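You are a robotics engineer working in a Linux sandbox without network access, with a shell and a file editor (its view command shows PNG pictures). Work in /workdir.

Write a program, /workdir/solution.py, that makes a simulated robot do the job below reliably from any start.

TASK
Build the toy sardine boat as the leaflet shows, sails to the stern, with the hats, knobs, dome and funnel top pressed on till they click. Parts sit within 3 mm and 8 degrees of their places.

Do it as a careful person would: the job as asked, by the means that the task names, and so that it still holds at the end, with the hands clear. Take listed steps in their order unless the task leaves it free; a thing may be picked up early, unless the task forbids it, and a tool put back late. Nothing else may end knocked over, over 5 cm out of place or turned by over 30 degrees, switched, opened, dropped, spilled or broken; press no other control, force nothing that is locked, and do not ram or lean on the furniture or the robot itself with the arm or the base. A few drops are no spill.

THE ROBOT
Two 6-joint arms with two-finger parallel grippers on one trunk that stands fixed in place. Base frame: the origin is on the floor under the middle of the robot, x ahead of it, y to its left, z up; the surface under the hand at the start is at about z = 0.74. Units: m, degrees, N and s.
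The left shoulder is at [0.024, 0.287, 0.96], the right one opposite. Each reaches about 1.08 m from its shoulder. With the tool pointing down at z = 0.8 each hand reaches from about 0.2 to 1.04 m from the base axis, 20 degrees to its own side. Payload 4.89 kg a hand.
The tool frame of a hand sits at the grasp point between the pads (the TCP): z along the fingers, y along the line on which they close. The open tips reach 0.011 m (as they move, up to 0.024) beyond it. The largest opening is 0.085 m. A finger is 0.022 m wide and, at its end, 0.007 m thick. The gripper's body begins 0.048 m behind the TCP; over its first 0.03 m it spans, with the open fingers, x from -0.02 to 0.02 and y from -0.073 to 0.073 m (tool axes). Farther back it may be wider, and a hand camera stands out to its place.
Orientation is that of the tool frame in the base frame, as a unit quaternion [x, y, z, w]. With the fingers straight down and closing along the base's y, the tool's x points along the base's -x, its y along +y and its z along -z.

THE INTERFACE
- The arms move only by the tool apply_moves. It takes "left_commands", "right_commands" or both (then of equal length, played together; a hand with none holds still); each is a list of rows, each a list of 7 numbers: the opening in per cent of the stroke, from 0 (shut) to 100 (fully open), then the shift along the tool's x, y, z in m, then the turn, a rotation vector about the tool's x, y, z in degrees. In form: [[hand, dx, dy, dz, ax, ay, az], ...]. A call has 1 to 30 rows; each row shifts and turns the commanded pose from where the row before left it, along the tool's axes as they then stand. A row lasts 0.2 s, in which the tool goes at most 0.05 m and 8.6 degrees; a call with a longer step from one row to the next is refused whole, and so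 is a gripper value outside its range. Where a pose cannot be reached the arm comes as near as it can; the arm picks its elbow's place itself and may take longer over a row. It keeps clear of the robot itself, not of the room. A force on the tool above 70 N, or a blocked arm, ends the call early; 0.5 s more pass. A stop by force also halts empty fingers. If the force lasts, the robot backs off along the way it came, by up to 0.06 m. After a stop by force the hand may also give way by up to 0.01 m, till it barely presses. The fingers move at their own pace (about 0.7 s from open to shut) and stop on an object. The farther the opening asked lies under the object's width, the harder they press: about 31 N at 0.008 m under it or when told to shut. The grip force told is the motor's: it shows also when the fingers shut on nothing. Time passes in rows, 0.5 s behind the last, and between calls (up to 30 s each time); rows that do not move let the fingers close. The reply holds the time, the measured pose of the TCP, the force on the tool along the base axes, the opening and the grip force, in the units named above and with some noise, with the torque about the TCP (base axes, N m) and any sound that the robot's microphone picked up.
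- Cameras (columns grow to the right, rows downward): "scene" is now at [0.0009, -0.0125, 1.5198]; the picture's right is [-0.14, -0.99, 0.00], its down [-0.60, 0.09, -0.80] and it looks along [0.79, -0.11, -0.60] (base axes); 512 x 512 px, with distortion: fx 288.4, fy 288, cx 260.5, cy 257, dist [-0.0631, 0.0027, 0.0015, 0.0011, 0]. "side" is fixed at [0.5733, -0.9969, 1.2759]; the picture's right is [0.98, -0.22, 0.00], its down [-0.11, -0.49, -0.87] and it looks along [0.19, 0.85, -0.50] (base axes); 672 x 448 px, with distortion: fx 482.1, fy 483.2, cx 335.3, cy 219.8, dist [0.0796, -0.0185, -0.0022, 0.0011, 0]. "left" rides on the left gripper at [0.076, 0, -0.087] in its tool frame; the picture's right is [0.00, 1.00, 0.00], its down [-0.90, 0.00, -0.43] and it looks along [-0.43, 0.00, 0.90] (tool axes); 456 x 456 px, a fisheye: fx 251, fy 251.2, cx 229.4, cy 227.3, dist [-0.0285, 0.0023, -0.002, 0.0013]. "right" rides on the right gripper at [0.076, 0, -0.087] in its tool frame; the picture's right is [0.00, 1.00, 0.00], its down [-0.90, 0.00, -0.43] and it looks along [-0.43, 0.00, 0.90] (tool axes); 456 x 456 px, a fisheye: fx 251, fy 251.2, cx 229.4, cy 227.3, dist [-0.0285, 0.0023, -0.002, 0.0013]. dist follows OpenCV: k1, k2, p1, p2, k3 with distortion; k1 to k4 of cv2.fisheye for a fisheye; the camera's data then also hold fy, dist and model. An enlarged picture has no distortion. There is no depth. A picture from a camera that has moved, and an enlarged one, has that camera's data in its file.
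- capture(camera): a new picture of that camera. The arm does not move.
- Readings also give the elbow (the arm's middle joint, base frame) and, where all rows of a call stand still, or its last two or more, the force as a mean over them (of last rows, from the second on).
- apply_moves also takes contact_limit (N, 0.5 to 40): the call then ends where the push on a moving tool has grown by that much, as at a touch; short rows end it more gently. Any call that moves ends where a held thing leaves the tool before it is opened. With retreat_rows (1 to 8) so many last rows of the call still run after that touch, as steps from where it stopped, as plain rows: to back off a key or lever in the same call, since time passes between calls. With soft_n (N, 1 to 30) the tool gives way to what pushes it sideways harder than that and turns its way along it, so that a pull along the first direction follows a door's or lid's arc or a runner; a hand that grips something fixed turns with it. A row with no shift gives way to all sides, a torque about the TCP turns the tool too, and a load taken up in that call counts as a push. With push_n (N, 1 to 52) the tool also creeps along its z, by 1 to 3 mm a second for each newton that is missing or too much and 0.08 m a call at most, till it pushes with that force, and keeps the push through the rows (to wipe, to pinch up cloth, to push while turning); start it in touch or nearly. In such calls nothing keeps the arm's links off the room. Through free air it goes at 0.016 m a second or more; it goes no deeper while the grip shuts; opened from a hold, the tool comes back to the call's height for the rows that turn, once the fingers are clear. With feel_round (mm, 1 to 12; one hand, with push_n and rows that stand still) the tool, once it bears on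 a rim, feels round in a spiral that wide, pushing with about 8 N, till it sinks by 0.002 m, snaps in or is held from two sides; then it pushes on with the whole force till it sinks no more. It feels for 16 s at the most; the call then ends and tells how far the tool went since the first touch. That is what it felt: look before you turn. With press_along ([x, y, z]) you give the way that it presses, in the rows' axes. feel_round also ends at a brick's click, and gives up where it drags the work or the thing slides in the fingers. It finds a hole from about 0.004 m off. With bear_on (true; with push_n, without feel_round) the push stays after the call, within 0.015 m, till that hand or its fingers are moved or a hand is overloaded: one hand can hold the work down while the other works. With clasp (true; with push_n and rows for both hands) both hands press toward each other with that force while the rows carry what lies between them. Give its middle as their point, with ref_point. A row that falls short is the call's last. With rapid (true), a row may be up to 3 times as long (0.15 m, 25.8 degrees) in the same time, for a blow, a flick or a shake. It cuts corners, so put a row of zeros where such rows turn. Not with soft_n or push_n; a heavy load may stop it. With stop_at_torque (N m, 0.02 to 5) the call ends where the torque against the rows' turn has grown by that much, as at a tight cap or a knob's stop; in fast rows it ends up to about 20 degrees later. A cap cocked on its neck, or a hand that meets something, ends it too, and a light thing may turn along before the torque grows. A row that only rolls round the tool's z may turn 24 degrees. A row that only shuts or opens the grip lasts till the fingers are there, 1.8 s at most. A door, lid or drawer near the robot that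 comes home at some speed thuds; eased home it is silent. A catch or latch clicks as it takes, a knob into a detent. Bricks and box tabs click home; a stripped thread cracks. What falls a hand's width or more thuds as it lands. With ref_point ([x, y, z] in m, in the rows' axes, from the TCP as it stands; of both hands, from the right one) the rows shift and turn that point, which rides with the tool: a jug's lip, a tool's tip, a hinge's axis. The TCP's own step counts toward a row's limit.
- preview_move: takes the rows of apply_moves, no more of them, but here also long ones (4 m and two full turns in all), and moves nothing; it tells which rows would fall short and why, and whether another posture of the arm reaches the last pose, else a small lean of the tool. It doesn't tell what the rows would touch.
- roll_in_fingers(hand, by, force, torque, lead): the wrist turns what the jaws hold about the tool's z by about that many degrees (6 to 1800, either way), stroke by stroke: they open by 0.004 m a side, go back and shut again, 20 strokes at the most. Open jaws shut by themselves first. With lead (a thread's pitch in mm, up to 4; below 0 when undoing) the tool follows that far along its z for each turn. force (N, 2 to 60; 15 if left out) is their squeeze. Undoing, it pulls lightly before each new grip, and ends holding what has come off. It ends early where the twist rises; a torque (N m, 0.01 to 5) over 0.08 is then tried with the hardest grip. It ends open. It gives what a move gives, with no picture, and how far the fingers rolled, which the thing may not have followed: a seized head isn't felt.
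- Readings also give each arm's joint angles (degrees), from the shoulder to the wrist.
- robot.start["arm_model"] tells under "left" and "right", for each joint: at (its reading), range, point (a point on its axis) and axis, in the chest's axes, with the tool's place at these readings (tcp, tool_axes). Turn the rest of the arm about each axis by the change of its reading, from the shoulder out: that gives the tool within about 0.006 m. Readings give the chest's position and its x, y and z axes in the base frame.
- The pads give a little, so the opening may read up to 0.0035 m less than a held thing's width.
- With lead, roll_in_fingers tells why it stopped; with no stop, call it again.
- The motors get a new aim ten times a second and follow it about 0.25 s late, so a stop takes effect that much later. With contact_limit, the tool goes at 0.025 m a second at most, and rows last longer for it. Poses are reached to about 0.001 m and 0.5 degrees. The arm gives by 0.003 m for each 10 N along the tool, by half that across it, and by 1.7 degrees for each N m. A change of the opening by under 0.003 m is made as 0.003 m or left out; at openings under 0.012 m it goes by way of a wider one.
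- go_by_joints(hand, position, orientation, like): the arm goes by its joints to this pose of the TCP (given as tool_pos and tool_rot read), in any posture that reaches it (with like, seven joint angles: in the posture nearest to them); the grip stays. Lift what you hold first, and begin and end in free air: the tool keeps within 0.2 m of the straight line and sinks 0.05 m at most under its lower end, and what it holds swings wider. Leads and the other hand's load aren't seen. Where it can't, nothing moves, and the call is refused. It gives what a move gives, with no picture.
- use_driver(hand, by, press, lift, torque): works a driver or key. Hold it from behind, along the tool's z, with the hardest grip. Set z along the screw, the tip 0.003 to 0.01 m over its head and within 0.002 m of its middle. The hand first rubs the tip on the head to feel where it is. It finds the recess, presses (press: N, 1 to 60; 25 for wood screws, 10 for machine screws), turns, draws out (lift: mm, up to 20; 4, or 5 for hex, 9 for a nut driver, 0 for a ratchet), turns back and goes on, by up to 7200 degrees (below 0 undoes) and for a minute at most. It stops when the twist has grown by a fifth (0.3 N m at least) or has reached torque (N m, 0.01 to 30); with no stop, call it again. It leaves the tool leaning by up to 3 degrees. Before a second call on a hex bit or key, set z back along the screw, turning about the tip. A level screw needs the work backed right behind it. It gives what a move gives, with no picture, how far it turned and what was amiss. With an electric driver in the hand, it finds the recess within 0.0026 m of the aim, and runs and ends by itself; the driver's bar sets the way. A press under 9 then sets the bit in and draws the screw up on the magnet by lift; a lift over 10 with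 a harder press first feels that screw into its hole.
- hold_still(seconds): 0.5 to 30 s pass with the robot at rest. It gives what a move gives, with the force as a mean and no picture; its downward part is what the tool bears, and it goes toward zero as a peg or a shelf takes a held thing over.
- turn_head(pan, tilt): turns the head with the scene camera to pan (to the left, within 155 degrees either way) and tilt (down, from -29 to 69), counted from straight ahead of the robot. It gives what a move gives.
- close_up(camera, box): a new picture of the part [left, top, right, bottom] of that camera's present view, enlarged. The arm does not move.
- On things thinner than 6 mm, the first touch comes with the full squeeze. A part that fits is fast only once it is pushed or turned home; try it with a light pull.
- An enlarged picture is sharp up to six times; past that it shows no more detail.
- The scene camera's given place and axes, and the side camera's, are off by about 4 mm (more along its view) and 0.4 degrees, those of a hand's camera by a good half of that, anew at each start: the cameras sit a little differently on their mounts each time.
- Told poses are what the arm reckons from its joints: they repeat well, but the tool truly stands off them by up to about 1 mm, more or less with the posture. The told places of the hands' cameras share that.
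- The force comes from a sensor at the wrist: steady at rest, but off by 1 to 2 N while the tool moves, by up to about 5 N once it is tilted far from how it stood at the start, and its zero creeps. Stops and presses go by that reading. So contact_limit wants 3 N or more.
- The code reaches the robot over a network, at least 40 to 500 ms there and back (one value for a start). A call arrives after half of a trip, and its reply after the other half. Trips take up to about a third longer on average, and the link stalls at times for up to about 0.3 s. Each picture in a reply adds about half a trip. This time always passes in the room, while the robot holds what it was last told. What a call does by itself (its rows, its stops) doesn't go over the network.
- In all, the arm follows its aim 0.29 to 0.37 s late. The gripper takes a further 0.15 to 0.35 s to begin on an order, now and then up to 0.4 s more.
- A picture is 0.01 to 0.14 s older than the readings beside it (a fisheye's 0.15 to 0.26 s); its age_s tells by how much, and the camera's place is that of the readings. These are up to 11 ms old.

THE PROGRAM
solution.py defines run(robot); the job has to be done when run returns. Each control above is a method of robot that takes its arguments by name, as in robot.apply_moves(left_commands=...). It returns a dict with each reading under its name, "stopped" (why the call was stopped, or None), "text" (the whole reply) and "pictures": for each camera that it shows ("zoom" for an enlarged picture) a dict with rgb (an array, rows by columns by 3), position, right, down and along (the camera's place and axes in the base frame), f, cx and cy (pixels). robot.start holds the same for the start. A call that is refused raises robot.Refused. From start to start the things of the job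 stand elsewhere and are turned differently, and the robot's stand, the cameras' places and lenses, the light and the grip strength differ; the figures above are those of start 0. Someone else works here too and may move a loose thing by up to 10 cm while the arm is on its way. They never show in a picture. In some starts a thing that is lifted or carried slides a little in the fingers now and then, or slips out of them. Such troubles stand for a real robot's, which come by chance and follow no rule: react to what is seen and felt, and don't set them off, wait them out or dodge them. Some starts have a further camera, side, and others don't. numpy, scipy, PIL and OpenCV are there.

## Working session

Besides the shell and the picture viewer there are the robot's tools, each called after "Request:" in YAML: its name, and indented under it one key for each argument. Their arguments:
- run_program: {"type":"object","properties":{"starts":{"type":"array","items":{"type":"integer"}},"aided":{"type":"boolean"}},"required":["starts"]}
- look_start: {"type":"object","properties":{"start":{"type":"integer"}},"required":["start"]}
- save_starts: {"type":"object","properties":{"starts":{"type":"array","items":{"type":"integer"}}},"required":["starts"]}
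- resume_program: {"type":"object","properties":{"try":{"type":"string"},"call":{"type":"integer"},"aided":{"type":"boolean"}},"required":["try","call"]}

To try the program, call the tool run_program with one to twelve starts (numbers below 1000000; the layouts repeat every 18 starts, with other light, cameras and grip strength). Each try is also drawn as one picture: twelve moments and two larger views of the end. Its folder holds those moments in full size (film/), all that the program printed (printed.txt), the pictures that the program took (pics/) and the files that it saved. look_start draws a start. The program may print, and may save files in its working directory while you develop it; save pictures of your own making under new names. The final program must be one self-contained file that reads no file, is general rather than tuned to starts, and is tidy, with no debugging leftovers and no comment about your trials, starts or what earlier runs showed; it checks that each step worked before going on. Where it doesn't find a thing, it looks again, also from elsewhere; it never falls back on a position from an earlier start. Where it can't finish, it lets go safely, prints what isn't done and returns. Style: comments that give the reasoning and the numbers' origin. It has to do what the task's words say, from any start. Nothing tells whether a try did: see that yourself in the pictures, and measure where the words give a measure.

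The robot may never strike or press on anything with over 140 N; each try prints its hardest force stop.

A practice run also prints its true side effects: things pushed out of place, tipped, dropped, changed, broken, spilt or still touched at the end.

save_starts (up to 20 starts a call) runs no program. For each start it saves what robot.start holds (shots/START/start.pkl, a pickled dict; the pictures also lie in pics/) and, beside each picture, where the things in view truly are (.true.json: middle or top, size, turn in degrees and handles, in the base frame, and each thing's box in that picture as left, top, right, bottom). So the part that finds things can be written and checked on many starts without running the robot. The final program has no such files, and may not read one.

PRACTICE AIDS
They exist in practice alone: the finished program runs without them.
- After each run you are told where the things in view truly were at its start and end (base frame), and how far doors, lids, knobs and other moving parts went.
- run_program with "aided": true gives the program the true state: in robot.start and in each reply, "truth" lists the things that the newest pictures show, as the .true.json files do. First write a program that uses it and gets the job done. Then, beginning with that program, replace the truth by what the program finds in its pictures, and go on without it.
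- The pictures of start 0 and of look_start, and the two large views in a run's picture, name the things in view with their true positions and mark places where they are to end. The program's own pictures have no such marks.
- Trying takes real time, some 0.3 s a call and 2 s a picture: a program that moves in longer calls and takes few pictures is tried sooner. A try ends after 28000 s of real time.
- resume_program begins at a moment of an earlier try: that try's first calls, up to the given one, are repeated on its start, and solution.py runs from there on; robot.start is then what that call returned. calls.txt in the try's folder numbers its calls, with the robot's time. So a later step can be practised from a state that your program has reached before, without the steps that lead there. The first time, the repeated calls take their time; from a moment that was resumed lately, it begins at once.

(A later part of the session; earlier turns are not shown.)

```bash
cd /workdir; cat src/d_fit.py src/e_find.py
```

```text
# ---------------------------------------------------------------------------
# Fitting a shape to a picture's edges
# ---------------------------------------------------------------------------

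def colours(picture):
    """The picture in Lab, with the colour channels weighted up: shadows change them less than lightness."""
    if picture.lab is None:
        picture.lab = cv2.cvtColor(picture.rgb.astype(np.float32) / 255, cv2.COLOR_RGB2Lab) * np.float32([1, 1.3, 1.3])
    return picture.lab


def unhidden(picture, thing, P):
    """Which of the points lie in the picture, and behind nothing that is known to stand in the way."""
    local = apply(inverse(picture.T), P)
    seen = (local[:, 2] > 0.02) & picture.inside(picture.pixels(local), 3)
    P = P + 1.5 * MM * unit(picture.T[:3, 3] - P)  # so that what a thing stands on does not hide its foot
    for other, T in picture.screens:
        if other is not thing and seen.any():
            back = inverse(T)
            seen[seen] = ~other.shape.hides(apply(back, P[seen]), apply(back, picture.T[:3, 3]), 0.7 * MM)
    return seen


def edges_seen(picture, thing, T):
    """The thing's edge samples in view: their points in its own frame, their pixels and their normals."""
    index, _ = thing.shape.shown(apply(inverse(T), picture.T[:3, 3]))
    E = thing.shape.edges[index]
    E = E[unhidden(picture, thing, apply(T, E[:, :3]))]
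    uv = picture.project(apply(T, E[:, :3]))
    along = unit(picture.project(apply(T, E[:, :3] + 0.1 * MM * E[:, 3:6])) - uv)
    return E[:, :3], uv, along[:, ::-1] * (-1, 1)


def nearest_edges(smooth, uv, normals, reach):
    """How far along each normal the likeliest edge lies (px), and how clear it is (0 to 1)."""
    s = np.arange(-int(2 * reach) - 3, int(2 * reach) + 4) / 2
    line = uv[:, None] + s[:, None] * normals[:, None]
    sideways = (normals[:, ::-1] * (1, -1))[:, None]
    profile = sum(sample(smooth, line + k * sideways) for k in (-1.5, 0, 1.5)) / 3
    step, s = norm(profile[:, 2:] - profile[:, :-2]), s[2:-2]
    before, here, after = step[:, :-2], step[:, 1:-1], step[:, 2:]
    merit = np.where((here >= before) & (here > after), np.sqrt(here) * np.exp(-0.5 * (s / (0.6 * reach)) ** 2), 0)
    best = np.arange(len(uv)), merit.argmax(axis=1)
    a, b, c = before[best], here[best], after[best]
    offset = s[best[1]] + np.clip(0.25 * (a - c) / np.minimum(a - 2 * b + c, -1e-6), -0.25, 0.25)
    return offset, np.clip((b - 0.7) / 2.5, 0, 1) * (merit[best] > 0)  # grain makes steps of about 0.7


def refine(pictures, thing, start, spread, axes=np.eye(3), about=None, reach=1.5 * MM, begin=None):
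    """The pose near `start` that lays the thing's edges on the pictures', and the share of them found there.

    `spread` is the doubt about `start`: mm along and degrees round `axes` (or a set for each), about `about`.
    The edges are first sought within `reach` of where the pose `begin` (else `start`) puts them.
    """
    about = start[:3, 3] if about is None else about
    basis = linalg.block_diag(*np.broadcast_to(axes, (2, 3, 3))) * np.r_[np.array(spread[:3]) * MM, np.radians(spread[3:])]

    def moved(d):
        return nudged(start, basis @ d, about)

    d = np.zeros(6)
    if begin is not None:
        change = gap(start, begin)
        change[:3] = apply(begin @ inverse(start), about) - about
        d = np.linalg.solve(basis, change)
    smooth = [cv2.GaussianBlur(colours(picture), (0, 0), 0.9) for picture in pictures]
    for share in (1, 0.7, 0.45, 0.3, 0.2, 0):
        T, terms = moved(d), []
        for picture, image in zip(pictures, smooth):
            P, uv, normals = edges_seen(picture, thing, T)
            if len(P) < 12:
                continue
            scale = picture.scale(apply(T, P.mean(axis=0)))
            width = max(2.0, share * reach * scale)
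            offset, clarity = nearest_edges(image, uv, normals, width)
            slope = np.column_stack([np.sum((picture.project(apply(moved(d + e), P)) - uv) * normals, axis=1)
                                     for e in 1e-3 * np.eye(6)]) / 1e-3
            # Neighbouring samples err alike, so a picture counts as 40 samples, each good to 0.1 mm or 0.4 px.
            weight = min(1, 40 / len(P)) / max(0.1 * MM * scale, 0.4, width / 5) ** 2
            terms.append((normals, slope, offset, clarity, np.full(len(P), weight), np.full(len(P), width / 3.5),
                          np.full(len(P), max(1.0, 0.25 * MM * scale))))
        if not terms:
            return start, 0.0
        normals, slope, offset, clarity, weight, soft, near = (np.concatenate(column) for column in zip(*terms))
        step = np.zeros(6)
        for _ in range(6):
            w = weight * clarity / (1 + ((offset - slope @ step) / soft) ** 2)
            step = np.linalg.solve(slope.T @ (slope * w[:, None]) + np.eye(6), slope.T @ (w * offset) - d)
        d = d + step
        found = np.sqrt(clarity) * (np.abs(offset - slope @ step) < near)
    # A thing that is shifted along its long edges still matches those, so its worst direction counts too.
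    matched, sought = (normals.T @ (normals * w[:, None]) for w in (found, np.ones(len(found))))
    return moved(d), (found.mean() + linalg.eigvalsh(matched, sought + 0.01 * np.eye(2))[0]) / 2


def edge_directions(picture, blur):
    """Per pixel, the direction of the edge as (cos, sin) of twice its angle; near 0 where there is none."""
    if blur not in picture.directions:
        image = cv2.GaussianBlur(colours(picture), (0, 0), blur)
        gx, gy = (cv2.Sobel(image, -1, *order, scale=blur / 8) for order in ((1, 0), (0, 1)))
        xx, yy, xy = (np.sum(a * b, axis=2) for a, b in ((gx, gx), (gy, gy), (gx, gy)))
        level_ = xx + yy + 0.5 * cv2.GaussianBlur(xx + yy, (0, 0), 2 * blur) + 0.5
        picture.directions[blur] = np.dstack([xx - yy, 2 * xy]) / level_[..., None]
    return picture.directions[blur]


def search(picture, thing, poses, reach, step, axes=np.eye(3)[:2], count=3):
    """Slide each pose over a grid along two axes; give the few placings whose edges agree best with the picture."""
    n = int(reach / step)
    grid = np.stack(np.meshgrid(*[np.arange(-n, n + 1) * step] * 2), axis=-1).reshape(-1, 2) @ axes
    blur = float(np.clip(np.round(0.8 * step * picture.scale(poses[0][:3, 3])), 1, 8))
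    field, found = edge_directions(picture, blur), []
    for T in poses:
        P, _, normals = edges_seen(picture, thing, T)
        if len(P) < 12:
            continue
        chosen = np.linspace(0, len(P) - 1, min(len(P), 120)).astype(int)
        (nx, ny), uv = normals[chosen].T, picture.project(apply(T, P[chosen]) + grid[:, None])
        agreement = np.sum(sample(field, uv) * np.column_stack([nx * nx - ny * ny, 2 * nx * ny]), axis=2)
        score = np.mean(agreement * picture.inside(uv), axis=1).reshape(2 * n + 1, -1)
        for i in np.flatnonzero(score == ndimage.maximum_filter(score, 5)):
            found.append((score.flat[i], shifted(T, grid[i])))
    return [T for _, T in sorted(found, key=lambda item: -item[0])[:count]]


def best_fit(fits):
    return max(fits, key=lambda fit: fit[1], default=(None, 0.0))


def locate(pictures, thing, spread, reach, turns=(0,)):
    """Like refine, from the best of several beginnings within `reach` of the thing's supposed pose."""
    def best(begins, near):
        return best_fit(refine(pictures, thing, thing.T, spread, reach=near, begin=begin) for begin in begins)

    # The widest picture, which comes last, shows roughly where it is. Edges 1.5 mm apart can
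    # be taken for each other in that one, so the closest picture is then searched round that.
    poses = [nudged(thing.T, np.r_[0, 0, 0, 0, 0, np.radians(yaw)]) for yaw in turns]
    T, support = best([thing.T] + search(pictures[-1], thing, poses, reach, reach / 10), 1.5 * MM)
    if len(pictures) > 1:
        T, support = best([T] + search(pictures[0], thing, [T], 2.5 * MM, 0.25 * MM), 0.7 * MM)
    return T, support


# ---------------------------------------------------------------------------
# Finding things by their paint
# ---------------------------------------------------------------------------

def stitched(tiles, correction=None):
    """One picture from enlarged ones that a camera took without moving."""
    f = np.mean([tile['f'] for tile in tiles])
    corners = [(np.array([[0, 0], tile['rgb'].shape[1::-1]]) - (tile['cx'], tile['cy'])) * f / tile['f'] for tile in tiles]
    low, high = np.min(corners, axis=(0, 1)), np.max(corners, axis=(0, 1))
    size = tuple((high - low).astype(int))
    total, weights = 0, 1e-6
    for tile, (corner, _) in zip(tiles, corners):
        warp = np.column_stack([np.eye(2) * f / tile['f'], corner - low])
        inner = ndimage.distance_transform_cdt(np.pad(np.ones(tile['rgb'].shape[:2]), 1))[1:-1, 1:-1]
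        weight = cv2.warpAffine(inner.astype(np.float32) ** 2, warp, size)[..., None]
        total = total + weight * cv2.warpAffine(tile['rgb'], warp, size, flags=cv2.INTER_CUBIC,
                                                borderMode=cv2.BORDER_REPLICATE)
        weights = weights + weight
    rgb = np.where(weights > 0.5, total / weights, np.median(tiles[len(tiles) // 2]['rgb'], axis=(0, 1)))
    return Picture(dict(tiles[0], rgb=np.round(rgb).astype(np.uint8), f=f, fy=f, cx=-low[0], cy=-low[1]), correction)


def silhouette(picture, thing, T, above=0.0):
    """A window round a thing in a picture, and the pixels in it that its paint and its solids (up from a height) cover."""
    solids = [(apply(T, corners), painted) for corners, _, painted in thing.shape.solids]
    outlines = [(picture.project(P), painted) for P, painted in solids if P[:, 2].max() > above]
    pixels, pad = picture.project(apply(T, thing.shape.corners())), 6 * MM * picture.scale(T[:3, 3]) + 2
    low = np.clip(pixels.min(axis=0) - pad, 0, picture.size - 1).astype(int)
    high = np.clip(pixels.max(axis=0) + pad, low + 1, picture.size).astype(int)
    mask = np.zeros((high - low)[::-1], np.uint8)
    for uv, painted in outlines:
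        cv2.fillConvexPoly(mask, cv2.convexHull(np.round((uv - low) * 16).astype(np.int32)), 1 + painted, shift=4)
    return np.s_[low[1]:high[1], low[0]:high[0]], mask == 2, mask > 0


# Hue, chroma and lightness ranges in Lab, once the picture is balanced so that the table top is grey with L = 73.
PAINTS = {'white': ((-180, 180), (0, 17), (55, 101)), 'black': ((-180, 180), (0, 15), (0, 36)),
          'sky': ((-128, -92), (20, 60), (45, 92)), 'blue': ((-90, -60), (24, 80), (10, 62)),
          'teal': ((165, 235), (14, 50), (20, 80)), 'green': ((130, 165), (20, 80), (15, 80)),
          'red': ((12, 43), (33, 110), (15, 70)), 'orange': ((42, 75), (26, 100), (35, 90)),
          'yellow': ((82, 104), (39, 110), (30, 100)), 'gold': ((78, 104), (30, 90), (25, 90)),
          'wood': ((62, 92), (15, 40), (35, 90))}


def square(middle, half):
    return np.asarray(middle)[:2] + np.array([(-1, -1), (1, -1), (1, 1), (-1, 1)]) * half


def depth_in(outline, P):
    """How far points lie inside a convex outline on the table."""
    sides = ConvexHull(outline).equations
    return -(P[..., :2] @ sides[:, :2].T + sides[:, 2]).max(axis=-1)


def resting(thing, spot, tip, step):
    """The poses of a thing, tipped so, with its middle over a spot; from one to the next its ends move by 2 steps."""
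    P = thing.shape.corners() @ tip.T
    period = thing.period if abs(tip[2, 2]) > 0.99 else 360
    yaws = np.arange(0, period or 1, np.degrees(4 * step / np.ptp(P[:, :2], axis=0).max()))
    return [level(*spot, yaw) @ pose(-footing(P), tip) for yaw in yaws]


Floor = collections.namedtuple('Floor', 'z outline')  # a level surface on which things may lie


class Scan:
    """A picture, searched for things that stand within an outline on the table."""

    def __init__(self, picture, outline):
        self.picture, self.outline = picture, outline
        spans = zip(outline.min(axis=0) - 0.03, outline.max(axis=0) + 0.03)
        self.grid = np.stack(np.meshgrid(*[np.arange(a, b, 2 * MM) for a, b in spans]), axis=-1)
        self.depth = depth_in(outline, self.grid)
        bare = sample(picture.rgb, self.pixels(TABLE))[picture.inside(self.pixels(TABLE)) & (self.depth > 0)]
        balanced = cv2.GaussianBlur(picture.rgb * 0.7 / np.median(bare, axis=0), (0, 0), 1)
        L, a, b = cv2.split(cv2.cvtColor(np.clip(balanced, 0, 1).astype(np.float32), cv2.COLOR_RGB2Lab))
        self.hue, self.chroma, self.lightness = np.degrees(np.arctan2(b, a)), np.hypot(a, b), L
        self.masks = {}

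    def pixels(self, z):
        return self.picture.project(np.dstack([self.grid, np.full(self.grid.shape[:2], z)]))

    def brightness(self):
        """The blue channel, in which the warm table is darkest, over its level in the 150 mm around."""
        blue = cv2.GaussianBlur(np.float32(self.picture.rgb[..., 2]), (0, 0), 1)
        shrink = 1 / (8 * MM * self.picture.scale(np.r_[self.grid.mean(axis=(0, 1)), TABLE]))
        around = ndimage.percentile_filter(cv2.resize(blue, None, None, shrink, shrink, cv2.INTER_AREA), 70, 19)
        return blue / (cv2.resize(around, blue.shape[::-1]) + 1)

    def painted(self, paint):
        if paint not in self.masks:
            hue, chroma, lightness = PAINTS[paint]
            self.masks[paint] = np.float32(((self.hue - hue[0]) % 360 <= hue[1] - hue[0])
                                           & (self.chroma >= chroma[0]) & (self.chroma <= chroma[1])
                                           & (self.lightness >= lightness[0]) & (self.lightness <= lightness[1]))
            if paint == 'white':
                self.masks[paint] *= np.clip((self.brightness() - 1.09) / 0.08, 0, 1)  # the planks' streaks reach 1.1
        return self.masks[paint]

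    def table_top(self):
        """The outline of the grey planks, which a painted frame parts from the floor."""
        uv = self.pixels(TABLE)
        grey = (sample(np.float32((self.chroma < 12) & (self.lightness > 40)), uv) > 0.5) & self.picture.inside(uv)
        patches, _ = ndimage.label(ndimage.binary_opening(ndimage.binary_closing(grey), iterations=3))
        P = self.grid[patches == np.bincount(patches[patches > 0]).argmax()]
        return P[ConvexHull(P).vertices]

    def seeds(self, thing, floor, z, count):
        """The places at height z over a floor with the most of the thing's paint on them and the least around."""
        free = self.painted(thing.paint).copy()
        for other, T in self.picture.screens:
            if other is not thing:
                window, _, covered = silhouette(self.picture, other, T, floor.z + 1 * MM)
                free[window][ndimage.binary_dilation(covered, iterations=3)] = 0
        uv = self.pixels(z)
        plan = sample(free, uv) * self.picture.inside(uv)
        cells = np.ptp(thing.shape.corners()[:, :2], axis=0).min() / (2 * MM)
        merit = ndimage.gaussian_filter(plan, cells / 4) - ndimage.gaussian_filter(plan, cells)
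        if not thing.period:  # a round thing makes a spot, not a streak: take off what is lopsided
            xx, yy, xy = (ndimage.gaussian_filter(plan, cells / 3, order) for order in ((0, 2), (2, 0), (1, 1)))
            merit -= (cells / 3) ** 2 * np.hypot(xx - yy, 2 * xy)
        peaks = np.flatnonzero((merit == ndimage.maximum_filter(merit, int(cells))) & (merit > 0.08))
        spots = self.grid.reshape(-1, 2)[peaks[np.argsort(-merit.flat[peaks])]]
        return spots[depth_in(floor.outline, spots) > -0.01][:count]

    def likeness(self, thing, T):
        """How well the thing's paint fills its outline at T without spilling over it (0 to 1)."""
        window, inner, covered = silhouette(self.picture, thing, T)
        paint, outside = self.painted(thing.paint)[window], ndimage.distance_transform_edt(~covered)
        ring = (outside > 2) & (outside < 2 + 4 * MM * self.picture.scale(T[:3, 3]))
        fill, spill = (paint[mask].sum() / max(1, mask.sum()) for mask in (inner, ring))
        return min(1.0, fill / 0.4) * (1 - spill)  # less than half of a block or of the buoy is painted

    def judged(self, thing, T, spread, reach):
        T, support = refine([self.picture], thing, T, spread, reach=reach)
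        return support * self.likeness(thing, T), T

    def candidates(self, thing, count, floor=None, tips=(np.eye(3),)):
        """Poses at which the thing may rest on a floor (else the table), each with a score from 0 to 1."""
        floor = floor or Floor(TABLE, self.outline + 0.02 * unit(self.outline - self.outline.mean(axis=0)))
        P = np.vstack([corners for corners, _, painted in thing.shape.solids if painted]) @ tips[0].T
        size = max(np.ptp((thing.shape.corners() @ tip.T)[:, :2], axis=0).max() for tip in tips)
        step, lean = max(1.5 * MM, size / 50), 0.01 if len(tips) == 1 else 3
        found = []
        for x, y in self.seeds(thing, floor, floor.z + np.median(P[:, 2]) - P[:, 2].min(), count):
            poses = [T for tip in tips for T in resting(thing, (x, y, floor.z), tip, step)]
            for T in search(self.picture, thing, poses, np.clip(0.6 * size, 0.012, 0.13), step, count=len(tips) + 1):
                found.append(self.judged(thing, T, (5, 5, 0.01, lean, lean, 5), 1.5 * step))
        return sorted((find for find in found if depth_in(floor.outline, find[1][:3, 3]) > -size / 2),
                      key=lambda find: -find[0])
```

```bash
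cd /workdir; cat src/f_plan.py src/g_arm.py
```

```text
# ---------------------------------------------------------------------------
# Planning grips and routes
# ---------------------------------------------------------------------------

PLAY, RELEASE = 10, 5  # mm by which the jaws are wider than a part when they come to it and when they leave it
HOVER = 10 * MM  # a part waits this far above its peg or socket while the camera checks the two
PARKED = {side: aim(mirror * (0.42, 0.6, 1.0), 0) for side, mirror in MIRROR.items()}  # out of the head's view
PITCHES = (0, -15, 15, -25, 25, -35, 35, -45, 45, 55)
CRAMPED = {16: 0, 8: 0.3, 4: 1.2, 2: 4}  # the cost of each margin, in the units of a grip's cost
# The arm, its grip, its poses at both ends, the part's pose in the tool frame, how far the jaws turn it, and its goal.
Transfer = collections.namedtuple('Transfer', 'side grip pick put hold twist place')


def headroom(part, grip):
    """How far above its grip the hand looks at a part: the fingertips stay 15 mm over it."""
    return part.shape.corners()[:, 2].max() + (15 - grip.low) * MM


def gape(grip, twist):
    """The opening with which the jaws come to a part; about 0.6 mm more for each degree that it lies askew."""
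    return min(STROKE, grip.width + PLAY + 0.6 * abs(twist))


def landing(place, grip):
    """The part's pose in its host's frame when it is let go; a tilted one stands on an edge."""
    return place.seat @ pose(grip.width / 2 * MM * abs(np.sin(np.radians(grip.tilt))) * UP, turn('x', grip.tilt))


@functools.cache
def holds(shape, grip):
    """The tool's poses in a part's frame for this grip, by pitch, at which only the pads touch the part."""
    part = Thing('', shape, None)
    part.T = level(0.8, 0, TABLE + 0.1)
    own, (tips, rest) = Relief([part]), hand_points(round(grip.width + RELEASE))
    poses = {pitch: grip_pose(grip.heading, pitch, grip.width, grip.low, grip.offset) for pitch in PITCHES}
    return {pitch: G for pitch, G in poses.items()
            if own.clears(apply(part.T @ G, tips), 1, 0.5) and own.clears(apply(part.T @ G, rest), 1, 2)}


def cheapest_first(options, work_out, slack=0.0):
    """Yield (cost, result) in rising order, working out no more of the (least cost, option) pairs than needed."""
    found, order = [], itertools.count()
    for least, option in sorted(options, key=lambda item: item[0]) + [(np.inf, None)]:
        while found and found[0][0] <= least + slack:
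            yield heapq.heappop(found)[::2]
        for extra, result in work_out(option) if least < np.inf else ():
            heapq.heappush(found, (least + extra, next(order), result))


def stances(relief, side, part, T, G, opening, lift, leeway=0):
    """Yield (cost, tool pose) for the ways to stand at G on a part at T, or on its like turned about its axis."""
    def strain(q):
        # A stretched elbow, a flat wrist and a wound-up roll leave little scope for corrections.
        return np.exp((JOINT_LOW[2] - q[2]) / 8) + ((q[4] - 90) / 70) ** 4 + 0.6 * (q[5] / 168) ** 2

    def with_room(tool):
        margin = relief.room(side, tool, opening, leeway)
        return [(CRAMPED[margin], tool)] if margin else []

    tools = [T @ level(0, 0, 0, yaw) @ G for yaw in range(0, 360, part.period or 15)]
    angles = [joints(side, raised(tool, lift), leeway) for tool in tools]
    return cheapest_first([(strain(q), tool) for q, tool in zip(angles, tools) if q is not None], with_room)


def transfers(part, start, place, relief):
    """Yield (cost, transfer) for the ways to take a part from start to a place in one grip."""
    def with_arms(option):
        grip, G, twist = option
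        begin, goal = start @ level(0, 0, 0, twist), place.host.T @ landing(place, grip)
        for side in MIRROR:
            pick = next(stances(relief, side, part, begin, G, gape(grip, twist), headroom(part, grip)), None)
            put = pick and next(stances(relief, side, part, goal, G, grip.width + RELEASE, place.depth + HOVER), None)
            if put:
                yield pick[0] + put[0], Transfer(side, grip, pick[1], put[1], inverse(G), twist, place)

    def effort(pitch, G):
        # A camera that looks straight down a mast cannot tell where its foot is.
        slant = np.degrees(np.arccos(unit((G @ MOUNT)[:3, 3])[2]))
        return abs(pitch) / 18 + max(0, pitch - 30) / 20 + (max(0, 25 - slant) / 5 if part.holder else 0)

    # A box that no grip reaches squarely is gripped askew; the jaws turn it as they shut.
    twists = (0, -15, 15) if part.period == 180 and not place.depth else (0,)
    return cheapest_first([(grip.cost + effort(pitch, G) + abs(twist) / 3, (grip, G, twist))
                           for grip in part.grips for pitch, G in holds(part.shape, grip).items() for twist in twists],
                          with_arms, slack=0.5)


def within_reach(part, relief):
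    """Whether any grip takes the part where it stands."""
    return any(any(transfers(part, part.T, Place(BARE_TABLE, part.T @ level(0, 0, 0, yaw), 0), relief))
               for yaw in ((0, -15, 15) if part.period == 180 else (0,)))


def blend(side, A, B):
    """The joint angles on the way from A to B when all joints turn evenly, about 12 mm or 2.5 degrees apart."""
    a, b = joints(side, A, np.inf), joints(side, B, np.inf)
    return np.linspace(a, b, int(max(norm(B[:3, 3] - A[:3, 3]) / 0.012, np.abs(b - a).max() / 2.5)) + 2)


def route(relief, side, A, B, opening, part=None, hold=None):
    """The corner poses of a short free way from A to B, or None. The way straight up from both is taken as free.

    The hand may carry a part, at the pose `hold` in the tool frame.
    """
    load = [apply(hold, part.shape.edges[::5, :3])] if part else []
    points = np.vstack([P[::2] for P in hand_points(round(opening))] + load)

    def free(P, Q, margin):
        angles = blend(side, P, Q)
        for i in np.argsort(np.arange(len(angles)) % 4, kind='stable'):
            T, arm = posture(side, angles[i])
            if not (relief.clears(apply(T, points), margin) and relief.clears(arm, max(margin, 8))):
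                return False
        return True

    def exits(T, margin):
        """Ways out: up as far as needed or as the arm can, then maybe up and back toward the shoulder."""
        back = unit((ARM_BASE * MIRROR[side] - T[:3, 3]) * (1, 1, 0))
        ways = []
        for height in (0, 0.01, 0.02, 0.04, 0.06, 0.09, 0.12, 0.16, 0.2, 0.25, 0.3):
            top = raised(T, height)
            if height and joints(side, top, 3) is None:
                break
            for away, up in ((0, 0), (0.06, 0.04), (0.12, 0.1), (0.2, 0.05)):
                out = shifted(top, away * back + up * UP)
                if joints(side, out, 3) is not None and free(top, out, margin):
                    ways.append((height + 1.5 * away + up, top, out))
        return ways

    for margin in (16, 8, 4, 2):
        pairs = itertools.product(exits(A, margin), exits(B, margin))
        for a, b in sorted(pairs, key=lambda pair: pair[0][0] + pair[1][0]):
            if free(a[2], b[2], margin):
                return [a[1], a[2], b[2], b[1], B]
    return None


def first_free(part, ways, relief):
    """The first of the (cost, transfer) pairs for which both routes are free; (inf, None) if there is none."""
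    for cost, way in itertools.islice(ways, 8):
        above, over = raised(way.pick, headroom(part, way.grip)), raised(way.put, way.place.depth + HOVER)
        if (route(relief, way.side, above, over, way.grip.width, part, way.hold)
                and route(relief, way.side, PARKED[way.side], above, gape(way.grip, way.twist))):
            return cost, way
    return np.inf, None


def direct(part, start, place, relief):
    return first_free(part, transfers(part, start, place, relief), relief)


# ---------------------------------------------------------------------------
# Planning to stand a fallen part up
# ---------------------------------------------------------------------------

LEANS = (-58, 45)  # the pitches between which the gripper's body and the camera keep off the table


def fallen_holds(part):
    """Yield (grip, tool pose) for the ways to take a part as it lies, across its widest section."""
    P = part.shape.corners() / MM
    radii = norm(P[:, :2])
    if part.holder:
        waist, spans = P[:, 2].max() - 10, [(part.T[:3, 0], 10)]  # the masthead
    elif part.period:
        waist, spans = P[:, 2].max() / 2, [(part.T[:3, i], np.ptp(P[:, i])) for i in (0, 1)]
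    else:
        waist = middle_of(P[radii > radii.max() - 0.1])[2]
        level_axes = [turn('z', a)[0] for a in range(0, 180, 45)] if tilt_of(part.T) > 170 else [UP]
        spans = [(unit(np.cross(part.T[:3, 2], axis)), 2 * radii.max()) for axis in level_axes]
    own = Relief([part])
    for (axis, width), sign in itertools.product(spans, (1, -1)):
        if abs(axis[2]) > 0.3:
            continue
        grip, x = Grip(0, 0, width, waist), unit(np.cross(UP, sign * axis))
        upon = pose(apply(part.T, (0, 0, waist * MM)), np.column_stack([x, sign * axis, np.cross(x, sign * axis)]))
        tips, rest = hand_points(round(gape(grip, 0)))
        # The part's axis may lie anywhere across the 22 mm of the pads, and 3 or 7 mm in from their tips.
        for pitch, across, depth in itertools.product((*LEANS, -45, -30, -15, 0, 15, 30), (-7, -3.5, 0, 3.5, 7), (3, 7)):
            tool = upon @ pose(R=turn('y', -pitch)) @ pose(np.array([across, 0, depth - tip_reach(width)]) * MM)
            if own.clears(apply(tool, tips), 1, 0.5) and own.clears(apply(tool, rest), 1, 2):
                yield grip._replace(cost=(abs(across) + 7 - depth) / 10), tool


def set_downs(part, hold, width):
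    """Yield (cost, pitch, drop, tilt) for the ways to set a held part down on the table, standing if it can."""
    P = part.shape.corners()
    # A part falls back onto its base while its middle is inside the base's edge.
    topple = np.degrees(np.arctan2(np.ptp(P[:, :2], axis=0).min(), 0.9 * np.ptp(P[:, 2])))
    square_on = np.degrees(np.arctan2(-hold[0, 2], -hold[2, 2]))  # the pitch at which it would be upright
    for tilt in (*range(0, int(topple) + 10, 5), 90):
        pitch = square_on - np.sign(square_on) * tilt
        if LEANS[0] <= pitch <= LEANS[1] + 1:
            tool = aim((0, 0, 0), 0, pitch)
            lowest = apply(tool, np.array(finger_solids(width)[0]) * MM)[:, 2].min() - 1.5 * MM
            drop = max(0, apply(tool @ hold, P)[:, 2].min() - lowest)
            if drop < 10 * MM:
                yield drop / (3 * MM) + (20 if tilt == 90 else tilt / 10 + max(0, tilt + 15 - topple) / 2), pitch, drop, tilt


def table_places(part, hold, pitch, tilt, spots):
    """The places on the table for a part that is held so. One left lying has its top toward the robot, handy to grip."""
    for (x, y), heading in itertools.product(spots, (0, 30, -30, 60, -60, 90, -90, 120, -120, 150, -150)):
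        T = aim((0, 0, 0), heading, pitch) @ hold
        if tilt < 90 or T[0, 2] < -0.8:
            yield Place(BARE_TABLE, shifted(T, (x, y, TABLE) - footing(apply(T, part.shape.corners()))), 0)


def rightings(part, spots, sockets, relief):
    """Yield (cost, transfer) for the ways to take a fallen part to one of the sockets, or else to one of the spots."""
    @functools.cache
    def takes(side, index):
        grip, tool = grips[index]
        return (joints(side, raised(tool, headroom(part, grip))) is not None
                and relief.room(side, tool, gape(grip, 0)))

    def with_arms(option):
        index, pitch, drop, tilt = option
        grip, tool = grips[index]
        hold = inverse(tool) @ part.T
        for side in (side for side in MIRROR if takes(side, index)):
            for place in sockets or table_places(part, hold, pitch, tilt, spots):
                put = raised(place.host.T @ place.seat, drop) @ inverse(hold)
                margin = (joints(side, raised(put, place.depth + HOVER)) is not None
                          and relief.room(side, put, grip.width + RELEASE))
                if margin:
                    yield CRAMPED[margin] + CRAMPED[takes(side, index)], Transfer(side, grip, tool, put, hold, 0, place)
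                    break

    grips = list(fallen_holds(part))
    return cheapest_first([(grip.cost + cost, (index, *how)) for index, (grip, tool) in enumerate(grips) for cost, *how
                           in ([(0, 0, 0, 0)] if sockets else set_downs(part, inverse(tool) @ part.T, grip.width))],
                          with_arms, slack=0.5)


# ---------------------------------------------------------------------------
# An arm with its camera
# ---------------------------------------------------------------------------

GIVE = np.array([0.2, 0.2, 0.45]) * MM  # how far the outstretched arm gives per newton along the tool's axes


class Setback(Exception):
    """A step did not go as it should have."""


def pad_lines(opening):
    """The edges of the two pads that face the hand's camera, in the tool frame."""
    shape, tip, facing = Shape(0.8), tip_reach(opening), unit(np.array([1.0, 0, -1]))
    lines = [((11, 1.49, -34), (11, 1.49, -5)), ((11, 6.59, -34), (11, 6.59, -5)), ((-11, 0, -34), (-11, 0, -5)),
             ((11, 2, -37.45), (11, 6.5, -37.45)), ((10.5, 2, -3.07), (10.5, 6.5, -3.07)), ((-6, 0, 0), (6, 0, 0))]
    for side, ends in itertools.product((-1, 1), lines):
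        shape.line(*[(x, side * (opening / 2 + y), tip + z) for x, y, z in ends], facing, facing)
    return Thing('pads', shape, None)


@functools.cache
def fingers(opening):
    shape = Shape()
    for corners in finger_solids(opening) + [PALM]:
        shape.solid(corners)
    return Thing('fingers', shape, None)


class Arm:
    def __init__(self, robot, side):
        self.robot, self.side = robot, side
        self.bias, self.correction = np.zeros(3), np.eye(4)
        self.clicked = False  # whether a click was heard since this was last cleared
        self.read(robot.start)
        self.aimed, self.jaws = self.T, self.opening  # what it was last told
        self.lens = Picture(robot.capture(camera=side)['pictures'][side])
        self.part = self.grip = self.hold = None  # what it carries, how, and the pose of that in the tool frame

    def read(self, reply):
        side = self.side
        self.T = pose(reply[side + '_tool_pos'] + self.bias, Rotation.from_quat(reply[side + '_tool_rot']).as_matrix())
        self.opening, self.force = reply[side + '_opening'] / MM, np.array(reply[side + '_ft_force'])
        self.clicked = self.clicked or any(word in str(reply.get('heard')) for word in ('snap', 'click'))

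    def follow(self, path, **options):
        """Play a row for each pose of the path; tell why it was stopped, if it was."""
        percent = float(np.clip(self.jaws / STROKE * 100 + 0.5, 0, 100)) if self.jaws else 0.0
        for i in range(0, len(path), 30):
            rows = []
            for T in path[i:i + 30]:
                step, self.aimed = gap(np.eye(4), inverse(self.aimed) @ T), T
                rows.append([percent, *step[:3].tolist(), *np.degrees(step[3:]).tolist()])
            reply = self.robot.apply_moves(**{self.side + '_commands': rows}, **options)
            self.read(reply)
            if reply['stopped']:
                self.aimed = self.T
            if self.part:
                self.part.T = self.T @ self.hold
                if self.opening < self.grip.width - 4:  # the pads give by 3.5 mm at most
                    raise Setback(f'the {self.part.name} has slipped')
            if reply['stopped']:
                return reply['stopped']
        return None

    def resync(self):
        """In free air the tool stands on the grid point nearest to its aim; any more than that is the aim's drift."""
        off, grid = gap(self.aimed, self.T), np.repeat([0.5 * MM, np.radians(0.25)], 3)
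        self.aimed = nudged(self.aimed, off - np.clip(off, -grid, grid))

    def go(self, path):
        stopped = self.follow(path + path[-1:] * 2)
        if stopped or norm(self.T[:3, 3] - path[-1][:3, 3]) > 0.01:
            self.aimed = self.T
            raise Setback(f'the {self.side} arm did not get through ({stopped})')
        self.resync()

    def settle(self, T):
        """Make a short move in free air to the grid point nearest to T."""
        for _ in range(3):
            off = np.abs(gap(self.T, T))
            if off[:3].max() < 0.6 * MM and off[3:].max() < np.radians(0.35):
                break
            self.go(straight(self.aimed, T, 0.02, 4))

    def travel(self, corners):
        path = [self.aimed]
        for T in corners:
            if norm(gap(path[-1], T)) > 1e-6:
                for q in blend(self.side, path[-1], T)[:0:-3][::-1]:
                    path += straight(path[-1], posture(self.side, q)[0], 0.048, 8.4)
                path.append(T)  # twice, since the arm lags and would cut the corner
        self.go(path[1:-1] or path)

    def press(self, zero, forces, sink):
        """Press straight down, harder step by step and with no side force, till a click or `sink` deeper."""
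        give, floor = self.T[:3, :3] @ np.diag(GIVE) @ self.T[:3, :3].T, self.T[2, 3] - sink
        for force in forces:
            if self.clicked or self.T[2, 3] < floor:
                break
            goal = shifted(self.aimed, give @ (self.force - zero - force * UP))
            self.follow(straight(self.aimed, goal, 2 * MM) + [goal])
        self.follow(straight(self.aimed, self.T, 4 * MM) + [self.T] * 2)

    def set_jaws(self, opening):
        self.jaws = min(STROKE, opening)
        return self.follow([self.aimed] * 2)

    def screens(self, things, T=None):
        T = self.T if T is None else T
        return [(fingers(round(self.opening)), T)] + [(thing, thing.T) for thing in things]

    def view(self, things, T=None):
        """The camera's whole view from a tool pose, to reckon what it would show."""
        self.lens.T = (self.T if T is None else T) @ MOUNT @ self.correction
        self.lens.screens = self.screens(things, T)
        return self.lens

    def close_up(self, points):
        view = self.view([])
        uv = np.clip(view.project(points), 0, view.size)
        half = np.clip(np.ptp(uv, axis=0).max() / 2 + 6, 38, 200)  # 38 px: enlarged six times
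        data = self.robot.close_up(camera=self.side, box=view.box(middle_of(uv), half))['pictures']['zoom']
        # The picture tells the tool's pose too, without the readings' steady offset.
        tool = Picture(data).told @ inverse(MOUNT)
        offset = tool[:3, 3] - self.T[:3, 3]
        self.bias, self.aimed, self.T = self.bias + offset, shifted(self.aimed, offset), tool
        return data

    def look(self, points, things):
        picture = Picture(self.close_up(points), self.correction)
        picture.screens = self.screens(things)
        return picture

    def find_mount(self):
        """Find how the camera truly sits on the hand, from where it shows the open pads."""
        pads = pad_lines(self.opening)
        P = pads.shape.edges[:, :3]
        picture = stitched([self.close_up(apply(self.T, P[side * P[:, 1] > 0] * 1.15)) for side in (-1, 1)])
        return mount_error(picture, pads, self.T)


def mount_error(picture, thing, T, spread=(3, 3, 3, 0.35, 0.35, 0.35), reach=10 * MM):
    """The correction of a camera's told pose under which it shows the thing at T, and the support for it."""
    axes, eye = picture.T[:3, :3], picture.T[:3, 3]
    sight = unit(T[:3, 3] - eye)
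    poses = [shifted(T, k * reach / 4 * sight) for k in range(-3, 4)]
    fits = [refine([picture], thing, T, spread, axes, eye, reach / 10, begin)
            for begin in search(picture, thing, poses, reach, reach / 20, axes.T[:2], count=4)]
    seen, support = max(fits, key=lambda fit: fit[1], default=(T, 0.0))
    return inverse(picture.told) @ T @ inverse(seen) @ picture.T, support
```

```bash
cd /workdir; cat src/h_bench.py src/j_job.py
```

```text
# ---------------------------------------------------------------------------
# What is where
# ---------------------------------------------------------------------------

# A fit is rated by the share of the thing's edges that show where it puts them. True fits reach 0.6 to 0.95,
# chance ones seldom 0.4. A find is rated by that share times the likeness of its paint.
CLEAR, SURE, SEEN, LIKELY = 0.7, 0.55, 0.45, 0.3
CUBE = np.array(list(itertools.product((-1, 1), (-1, 1), (0, 1))))


class Bench:
    """The robot, and what it knows of the things before it."""

    def __init__(self, robot):
        self.robot = robot
        self.arms = {side: Arm(robot, side) for side in MIRROR}
        self.hull, self.leaflet = Thing('hull', HULL, 'wood', 360), Thing('leaflet', LEAFLET, None)
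        self.parts = kit(self.hull)
        self.sails = [part for part in self.parts if part.holder]
        self.head_correction = None
        self.top = None  # the outline of the table top
        self.lookouts = itertools.cycle((0.92, 0.8, 1.05))  # each survey looks down from elsewhere

    def things(self, *left_out):
        everything = [self.hull, self.leaflet, *self.parts, *(sail.holder for sail in self.sails)]
        return [thing for thing in everything if thing.T is not None and thing not in left_out]

    def loose(self):
        return [part for part in self.parts if not part.placed]

    def aboard(self):
        return [part for part in self.parts if part.placed]

    def boat(self):
        """The hull with what it carries so far, as one thing to look for."""
        # Parts sit within 0.5 mm of their seats, but a mast may lean by a degree.
        riders = [(p.shape, inverse(self.hull.T) @ p.T, p not in self.sails and p.place.host not in self.sails)
                  for p in self.aboard()]
        boat = Thing('boat', HULL.carrying(riders), 'wood', 360)
        boat.T = self.hull.T
        return boat

    def set_hull(self, T):
        """Take over a measured pose of the hull, all but its height and tilt: those are the camera's errors."""
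        T = level(*T[:2, 3], DECK, yaw_of(T))
        for part in self.aboard():
            part.T = T @ inverse(self.hull.T) @ part.T
        self.hull.T = T

    def travel(self, arm, goal):
        """Take one arm to a pose, with the other one parked."""
        if goal is not PARKED[arm.side]:
            self.park(*(other for other in self.arms.values() if other is not arm))
        relief = Relief(self.things(arm.part))
        way = route(relief, arm.side, arm.aimed, goal, arm.jaws or arm.opening, arm.part, arm.hold)
        if way is None:
            raise Setback(f'the {arm.side} arm has no free way')
        arm.travel(way)

    def park(self, *arms):
        for arm in arms:
            if norm(arm.aimed[:3, 3] - PARKED[arm.side][:3, 3]) > 0.01:
                self.travel(arm, PARKED[arm.side])

    def calibrate(self):
        """Find how the cameras sit on the hands, trying other backgrounds if the pads do not show clearly."""
        for arm in self.arms.values():
            arm.jaws, fits = STROKE, []
            for T in (PARKED[arm.side], *(PARKED[arm.side] @ level(0, 0, 0, roll) for roll in (40, -40))):
                if best_fit(fits)[1] < 0.75:
                    self.travel(arm, T)
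                    fits.append(arm.find_mount())
            if best_fit(fits)[1] < SEEN:
                raise Setback(f"the {arm.side} hand's camera does not show its pads")
            arm.correction = best_fit(fits)[0]

    def hover(self, point, height):
        """Take a hand to where its camera looks down on a point; give its arm, or None if neither gets there."""
        relief = Relief(self.things())
        for arm in sorted(self.arms.values(), key=lambda arm: norm(ARM_BASE * MIRROR[arm.side] - point)):
            for back, pitch, heading in itertools.product((0.17, 0.24, 0.32, 0.4), (0, 15), (0, 30, -30)):
                T = aim(point + (-back, 0, height), heading, pitch)
                if relief.room(arm.side, T, STROKE):
                    arm.jaws = STROKE
                    self.travel(arm, T)
                    return arm
        return None

    def sight_hull(self, pictures, spread, reach):
        """Measure the hull in a hand's pictures; give its pose as they show it."""
        for picture in pictures:
            picture.screens = [item for item in picture.screens if item[0] not in (self.hull, *self.aboard())]
        T, support = locate(pictures, self.boat(), spread, reach, (-2, -1, 0, 1, 2))
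        if support < SEEN:
            raise Setback('the hull is not where it was')
        self.set_hull(T)
        return T

    def panorama(self, wide, y):
        """The head's enlarged picture of the table, which is some 1.3 m long, to both sides of y."""
        points = [np.array([0.83, y + aside, TABLE]) for aside in (0.48, 0.16, -0.16, -0.48)]
        boxes = [wide.box(wide.project(point), max(43, 0.21 * wide.scale(point))) for point in points]
        tiles = [self.robot.close_up(camera='scene', box=box)['pictures']['zoom'] for box in boxes]
        return stitched(tiles, self.head_correction)

    def trace_boat(self, picture):
        """Find the boat again by its edges, since its parts cover its wood: where it was, or else up to 0.12 m off."""
        boat, spread = self.boat(), (5, 5, 0.01, 0.01, 0.01, 3)
        fit = locate([picture], boat, spread, 10 * MM, (-2, 0, 2))
        if fit[1] > SURE:
            return fit
        poses = [boat.T @ level(0, 0, 0, yaw) for yaw in range(-44, 45, 2)]
        return best_fit([fit] + [refine([picture], boat, T, spread, reach=6 * MM)
                                 for T in search(picture, boat, poses, 0.12, 4 * MM)])

    def overview(self):
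        """Find the hull and the leaflet; give the head's enlarged picture of the table round them."""
        self.park(*self.arms.values())
        known = self.head_correction is not None
        for pan in (0, 25, -25):
            self.robot.turn_head(pan=pan, tilt=42)
            wide = Picture(self.robot.capture(camera='scene')['pictures']['scene'], self.head_correction)
            anywhere = Scan(wide, square((0.85, 0), (0.3, 0.6)))
            for guess in [self.hull.T] if known else [T for _, T in anywhere.candidates(self.hull, 2)[:3:2]]:
                picture = self.panorama(wide, guess[1, 3])
                if known:
                    T, score = self.trace_boat(picture)
                else:
                    finds = Scan(picture, square(guess[:2, 3], 0.25)).candidates(self.hull, 1)
                    T, score = best_fit(find[::-1] for find in finds)
                if score > LIKELY:
                    self.set_hull(T)
                    self.find_leaflet(wide)
                    return picture
        raise Setback('the hull is not to be seen')

    def find_leaflet(self, wide):
        """The leaflet stands behind the hull, facing the robot; it matters only as a thing to keep clear of."""
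        x, y = self.hull.T[:2, 3]
        poses = [level(x + 0.2, y, TABLE, yaw) for yaw in range(-28, 29, 4)]
        T, support = best_fit(refine([wide], self.leaflet, T, (10, 10, 0.01, 0.01, 0.01, 3), reach=10 * MM)
                              for T in search(wide, self.leaflet, poses, 0.3, 0.008))
        if support > SURE:
            self.leaflet.T = T

    def set_head_right(self, picture):
        """The head's camera is off by up to 10 mm on the table; the hull, measured by a hand, sets it right."""
        arm, P = self.hover(self.hull.T[:3, 3], 0.24), HULL.corners()
        if arm is None:
            raise Setback('the hull is out of reach')
        halves = [arm.look(apply(self.hull.T, P[end * P[:, 0] > -0.05]), []) for end in (-1, 1)]
        self.sight_hull(halves, (8, 8, 1, 0.2, 0.2, 2), 15 * MM)
        correction, _ = mount_error(picture, self.hull, self.hull.T, (4, 4, 6, 0.4, 0.4, 0.4), 20 * MM)
        picture.T = picture.told @ correction
        self.top = Scan(picture, square((0.85, self.hull.T[1, 3]), (0.3, 0.7))).table_top()
        self.head_correction = correction

    def find_sails(self, scan, missing, scores):
        """Find the holders, and tell by the outline above each which sail it holds and which way that points."""
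        finds = []
        for score, T in scan.candidates(missing[0].holder, 4):
            for sail, yaw in itertools.product(missing, (0, 180)) if score > 0.7 * LIKELY else ():
                stand = T @ level(0, 0, 0, yaw)
                seen, support = refine([scan.picture], sail, raised(stand, PLATE), (0.5, 0.5, 0.3, 1.5, 1.5, 2),
                                       reach=5 * MM)
                finds.append((support, sail.trust(min(support, 1.5 * score), seen), sail, stand, seen))
        for _, score, sail, stand, seen in sorted(finds, key=lambda find: -find[0]):
            others = [other.holder.T for other in self.sails if other.T is not None]
            if sail.T is None and score > LIKELY and all(norm(T[:3, 3] - stand[:3, 3]) > 0.05 for T in others):
                sail.T, sail.holder.T, scores[sail] = seen, stand, score

    def floors(self):
        """The flat tops on which a fallen part may come to rest."""
        tops = [apply(thing.T, thing.shape.solids[0][0]) for thing in self.things()
                if thing.shape in (HULL, HOLDER, CABIN, WHEELHOUSE, ROOF, BLOCK) and not thing.astray]
        return [Floor(P[:, 2].max(), P[:, :2]) for P in tops]

    def whereabouts(self, scan, part):
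        """The (score, pose) pairs for where a picture may show a part."""
        if not part.astray:
            return scan.candidates(part, 4 if part.period else 10)
        finds = [find for floor in (None, *self.floors()) for find in scan.candidates(part, 4, floor, part.ways_up())]
        if part.place.host not in self.loose():  # it may also sit on its peg or in its socket, at any height
            finds += [scan.judged(part, raised(part.seat(), height), (1, 1, 2, 2, 2, 2), 3 * MM)
                      for height in np.arange(0, part.place.depth, 4 * MM)]
        return finds

    def find_parts(self, picture, scores):
        """Look in a picture for the loose parts that are not yet sure; the best matches claim their places first."""
        scan, own_fingers = Scan(picture, self.top), picture.screens
        unsure = [part for part in self.loose() if scores.get(part, 0) < SURE and (part.astray or not part.holder)]
        missing = [sail for sail in self.sails if sail.T is None]
        if missing:
            picture.screens = own_fingers + [(t, t.T) for t in self.things(*unsure, *(sail.holder for sail in missing))]
            self.find_sails(scan, missing, scores)
        picture.screens = own_fingers + [(t, t.T) for t in self.things(*unsure)]
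        finds = [(part.trust(score, T), part, T) for part in unsure for score, T in self.whereabouts(scan, part)]
        finds += [(scores[part], part, part.T) for part in unsure if part.T is not None]
        for part in unsure:
            part.T = None
        for score, part, T in sorted(finds, key=lambda find: -find[0]):
            if part.T is None and score > LIKELY:
                rivals = [t for t in self.things(self.leaflet) if not part.astray or t in self.loose()]
                if Relief(rivals).clears(footing(apply(T, part.shape.corners())) if part.astray else T[:3, 3], 4, -1):
                    part.T, scores[part] = T, score

    def survey(self):
        """Find the loose things: with the head first, then from above with a hand for what is still in doubt."""
        picture = self.overview()
        if self.head_correction is None:
            self.set_head_right(picture)
        for part in self.loose():
            if part.astray:
                part.T = None
        # A part that was seen before stays where it was unless a better match turns up: the boat may hide it now.
        scores = {part: SEEN for part in self.loose() if part.T is not None}
        self.find_parts(picture, scores)
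        x = next(self.lookouts)
        for y in (0, -0.3, 0.3, -0.5, 0.5):
            if all(scores.get(part, 0) >= (LIKELY if part.holder and not part.astray else SURE) for part in self.loose()):
                break
            point = np.array([x, self.hull.T[1, 3] + y, TABLE])
            arm = self.hover(point, 0.3)
            if arm:
                self.find_parts(arm.look(point + CUBE[::2] * 0.17, []), scores)


# ---------------------------------------------------------------------------
# Building the boat
# ---------------------------------------------------------------------------

AWKWARD = 6.5  # above this cost, a transfer is worth splitting into two easy ones
PATIENCE = 10  # goes at one part before giving up; standing it up or gripping it anew takes one too


def standing(part, place):
    """A stand-in for the part as it will be at a place."""
    stand_in = copy.copy(part)
    stand_in.T = place.host.T @ place.seat
    return stand_in


def attempt(step, *arguments):
    """Do a step and tell whether it went through. Whatever stops it, the robot has to go on or let go."""
    try:
        step(*arguments)
    except Exception as trouble:
        print(f'Setback: {trouble}.')
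        return False
    return True


class Job(Hands):
    def free_spots(self, part, things):
        """Up to five bare spots on the table for a part, the handiest first."""
        goal = part.seat() if part.place.host is self.hull else self.hull.T
        spots = np.stack(np.meshgrid(np.arange(0.5, 0.85, 0.02), np.arange(-0.7, 0.7, 0.02)), axis=-1).reshape(-1, 2)
        spots = spots[depth_in(self.top, spots) > 0.035]
        feet = np.vstack([apply(thing.T, thing.shape.edges[::4, :3])[:, :2] for thing in things])
        free = np.array([norm(feet - spot).min() for spot in spots]) - norm(part.shape.corners()[:, :2]).max()
        # Room for the fingers counts most; then nearness to both shoulders and to the part's place.
        cost = -np.minimum(free, 0.05) * 10 + spots[:, 0] + 0.5 * np.abs(spots[:, 1] - goal[1, 3] / 2)
        chosen = []
        for spot in spots[free > 0.02][np.argsort(cost[free > 0.02])]:
            if len(chosen) < 5 and all(norm(spot - other) > 0.08 for other in chosen):
                chosen.append(spot)
        return chosen

    def stopovers(self, part, things):
        """Places where a part could stand and wait to be gripped anew."""
        if part.holder:
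            return [Place(sail.holder, level(0, 0, PLATE, yaw), 20 * MM) for sail in self.sails for yaw in (0, 180)
                    if (sail is part or sail.placed) and sail.holder.T is not None]
        return [Place(BARE_TABLE, level(x, y, TABLE, yaw), 0)
                for x, y in self.free_spots(part, things) for yaw in range(0, part.period or 1, 30)]

    def relay(self, part, place, now, then, limit=np.inf):
        """The transfer to a stopover, among the things `now`, from which the part can go on among those `then`."""
        stops, now, then, best = self.stopovers(part, now), Relief(now), Relief(then), None
        for stop in stops if within_reach(part, now) else ():
            first, transfer = direct(part, part.T, stop, now)
            onward = direct(part, stop.host.T @ stop.seat, place, then)[0] if first < limit else np.inf
            if onward < limit:
                best, limit = transfer, max(first, onward) - 0.5
                if limit < 3:
                    break
        return best

    def carry(self, part, transfer):
        self.pick(part, transfer)
        self.put(self.arms[transfer.side], transfer.place)

    def fetch(self, part, place, stand_ins):
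        """Bring a part to where it can go on from among the stand-ins; first turn a sail away if that is in the way."""
        sails = [sail for sail in self.sails if sail is not part and sail.T is not None and sail in self.loose()]
        for sail, stop in [(None, None)] + [(sail, stop) for sail in sails for stop in self.stopovers(sail, [])]:
            aside = sail and not sail.astray and direct(sail, sail.T, stop, Relief(self.things(sail)))[1]
            now = [standing(sail, stop) if thing is sail else thing for thing in self.things(part)]
            transfer = (aside or not sail) and self.relay(part, place, now, [stand_ins.get(t, t) for t in now])
            if transfer:
                if sail:
                    self.carry(sail, aside)
                return self.carry(part, transfer)

    def fetch_early(self):
        """Go through the build in thought, and fetch now what the growing boat would put out of reach."""
        aboard = {}
        for part in self.parts:
            place = part.place._replace(host=aboard.get(part.place.host, part.place.host))
            then = [aboard.get(thing, thing) for thing in self.things(part)]
            if not (part.placed or part.astray or part.T is None or direct(part, part.T, place, Relief(then))[1]
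                    or self.relay(part, place, then, then)):
                self.fetch(part, place, aboard)
            aboard[part] = standing(part, place)

    def found_home(self, part):
        """Examine a part that went astray; tell whether it is on its seat after all, or could be pressed onto it."""
        arm = self.examine(part)
        off = part.T[:3, 3] - part.seat()[:3, 3]
        arm.clicked = False
        return (norm(off[:2]) < 4 * MM and off[2] < min(part.place.depth, 8 * MM) and tilt_of(part.T) < 8
                and self.make_sure(arm, part, raised(part.T, -off[2]), max(0.0, off[2])))

    def advance(self, part):
        """Take a part to its place, or a step toward that: onto its feet, or to a stopover."""
        if part.T is None:
            part.astray = True
            raise Setback(f'the {part.name} is not to be seen')
        if part.astray and self.found_home(part):
            return
        things = self.things(part)
        relief = Relief(things)
        if tilt_of(part.T) > 8:
            sockets = [part.place] + self.stopovers(part, things) if part.holder else []
            _, transfer = first_free(part, rightings(part, self.free_spots(part, things), sockets, relief), relief)
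        else:
            cost, transfer = direct(part, part.T, part.place, relief)
            if cost > AWKWARD:
                transfer = self.relay(part, part.place, things, things, cost - 1) or transfer
        if transfer is None:
            raise Setback(f'no grip takes the {part.name} on from where it is')
        self.carry(part, transfer)

    def set_down(self, arm):
        """Put what is in a hand where it can be taken anew: upright if it can be, else as it hangs in the fingers."""
        part, things = arm.part, self.things(arm.part)
        spots, ways = self.free_spots(part, things), sorted(set_downs(part, arm.hold, arm.grip.width))
        askew = (place for _, pitch, _, tilt in ways for place in table_places(part, arm.hold, pitch, tilt, spots))
        for place in itertools.chain(self.stopovers(part, things), askew):
            if self.approach(arm, place) is not None:
                return self.put(arm, place)
        raise Setback(f'there is no place to set the {part.name} down')

    def empty_hands(self):
        reading = self.robot.hold_still(seconds=1)  # jaws that have lost a part need this long to shut
        for arm in self.arms.values():
            arm.read(reading)
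            arm.resync()
            part = arm.part
            if part and arm.opening < 2:
                part.T = arm.part = None
            elif part:
                arm.grip = arm.grip._replace(width=arm.opening, tilt=0)
                if not attempt(self.set_down, arm) and arm.part:
                    self.let_go(arm)
                part.astray = True

    def take_stock(self):
        self.empty_hands()
        if self.head_correction is None:
            self.calibrate()
        self.survey()
        self.fetch_early()

    def build(self):
        """Fit the parts in the leaflet's order. After any setback, trust nothing and take stock again."""
        goes, in_order = collections.Counter(), False
        while self.loose() and goes[self.loose()[0]] < PATIENCE:
            part = self.loose()[0]
            goes[part] += 1
            in_order = (in_order or attempt(self.take_stock)) and attempt(self.advance, part)

    def stand_clear(self):
        self.empty_hands()
        self.park(*self.arms.values())


def run(robot):
    job = Job(robot)
    job.build()
    if not any(attempt(job.stand_clear) for _ in range(3)):
        print('Not done: the hands could not be taken clear of the table.')
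    if job.loose():
        print('Not done, these parts are not on the boat:', ', '.join(part.name for part in job.loose()))
    else:
        print('The boat is built.')
```

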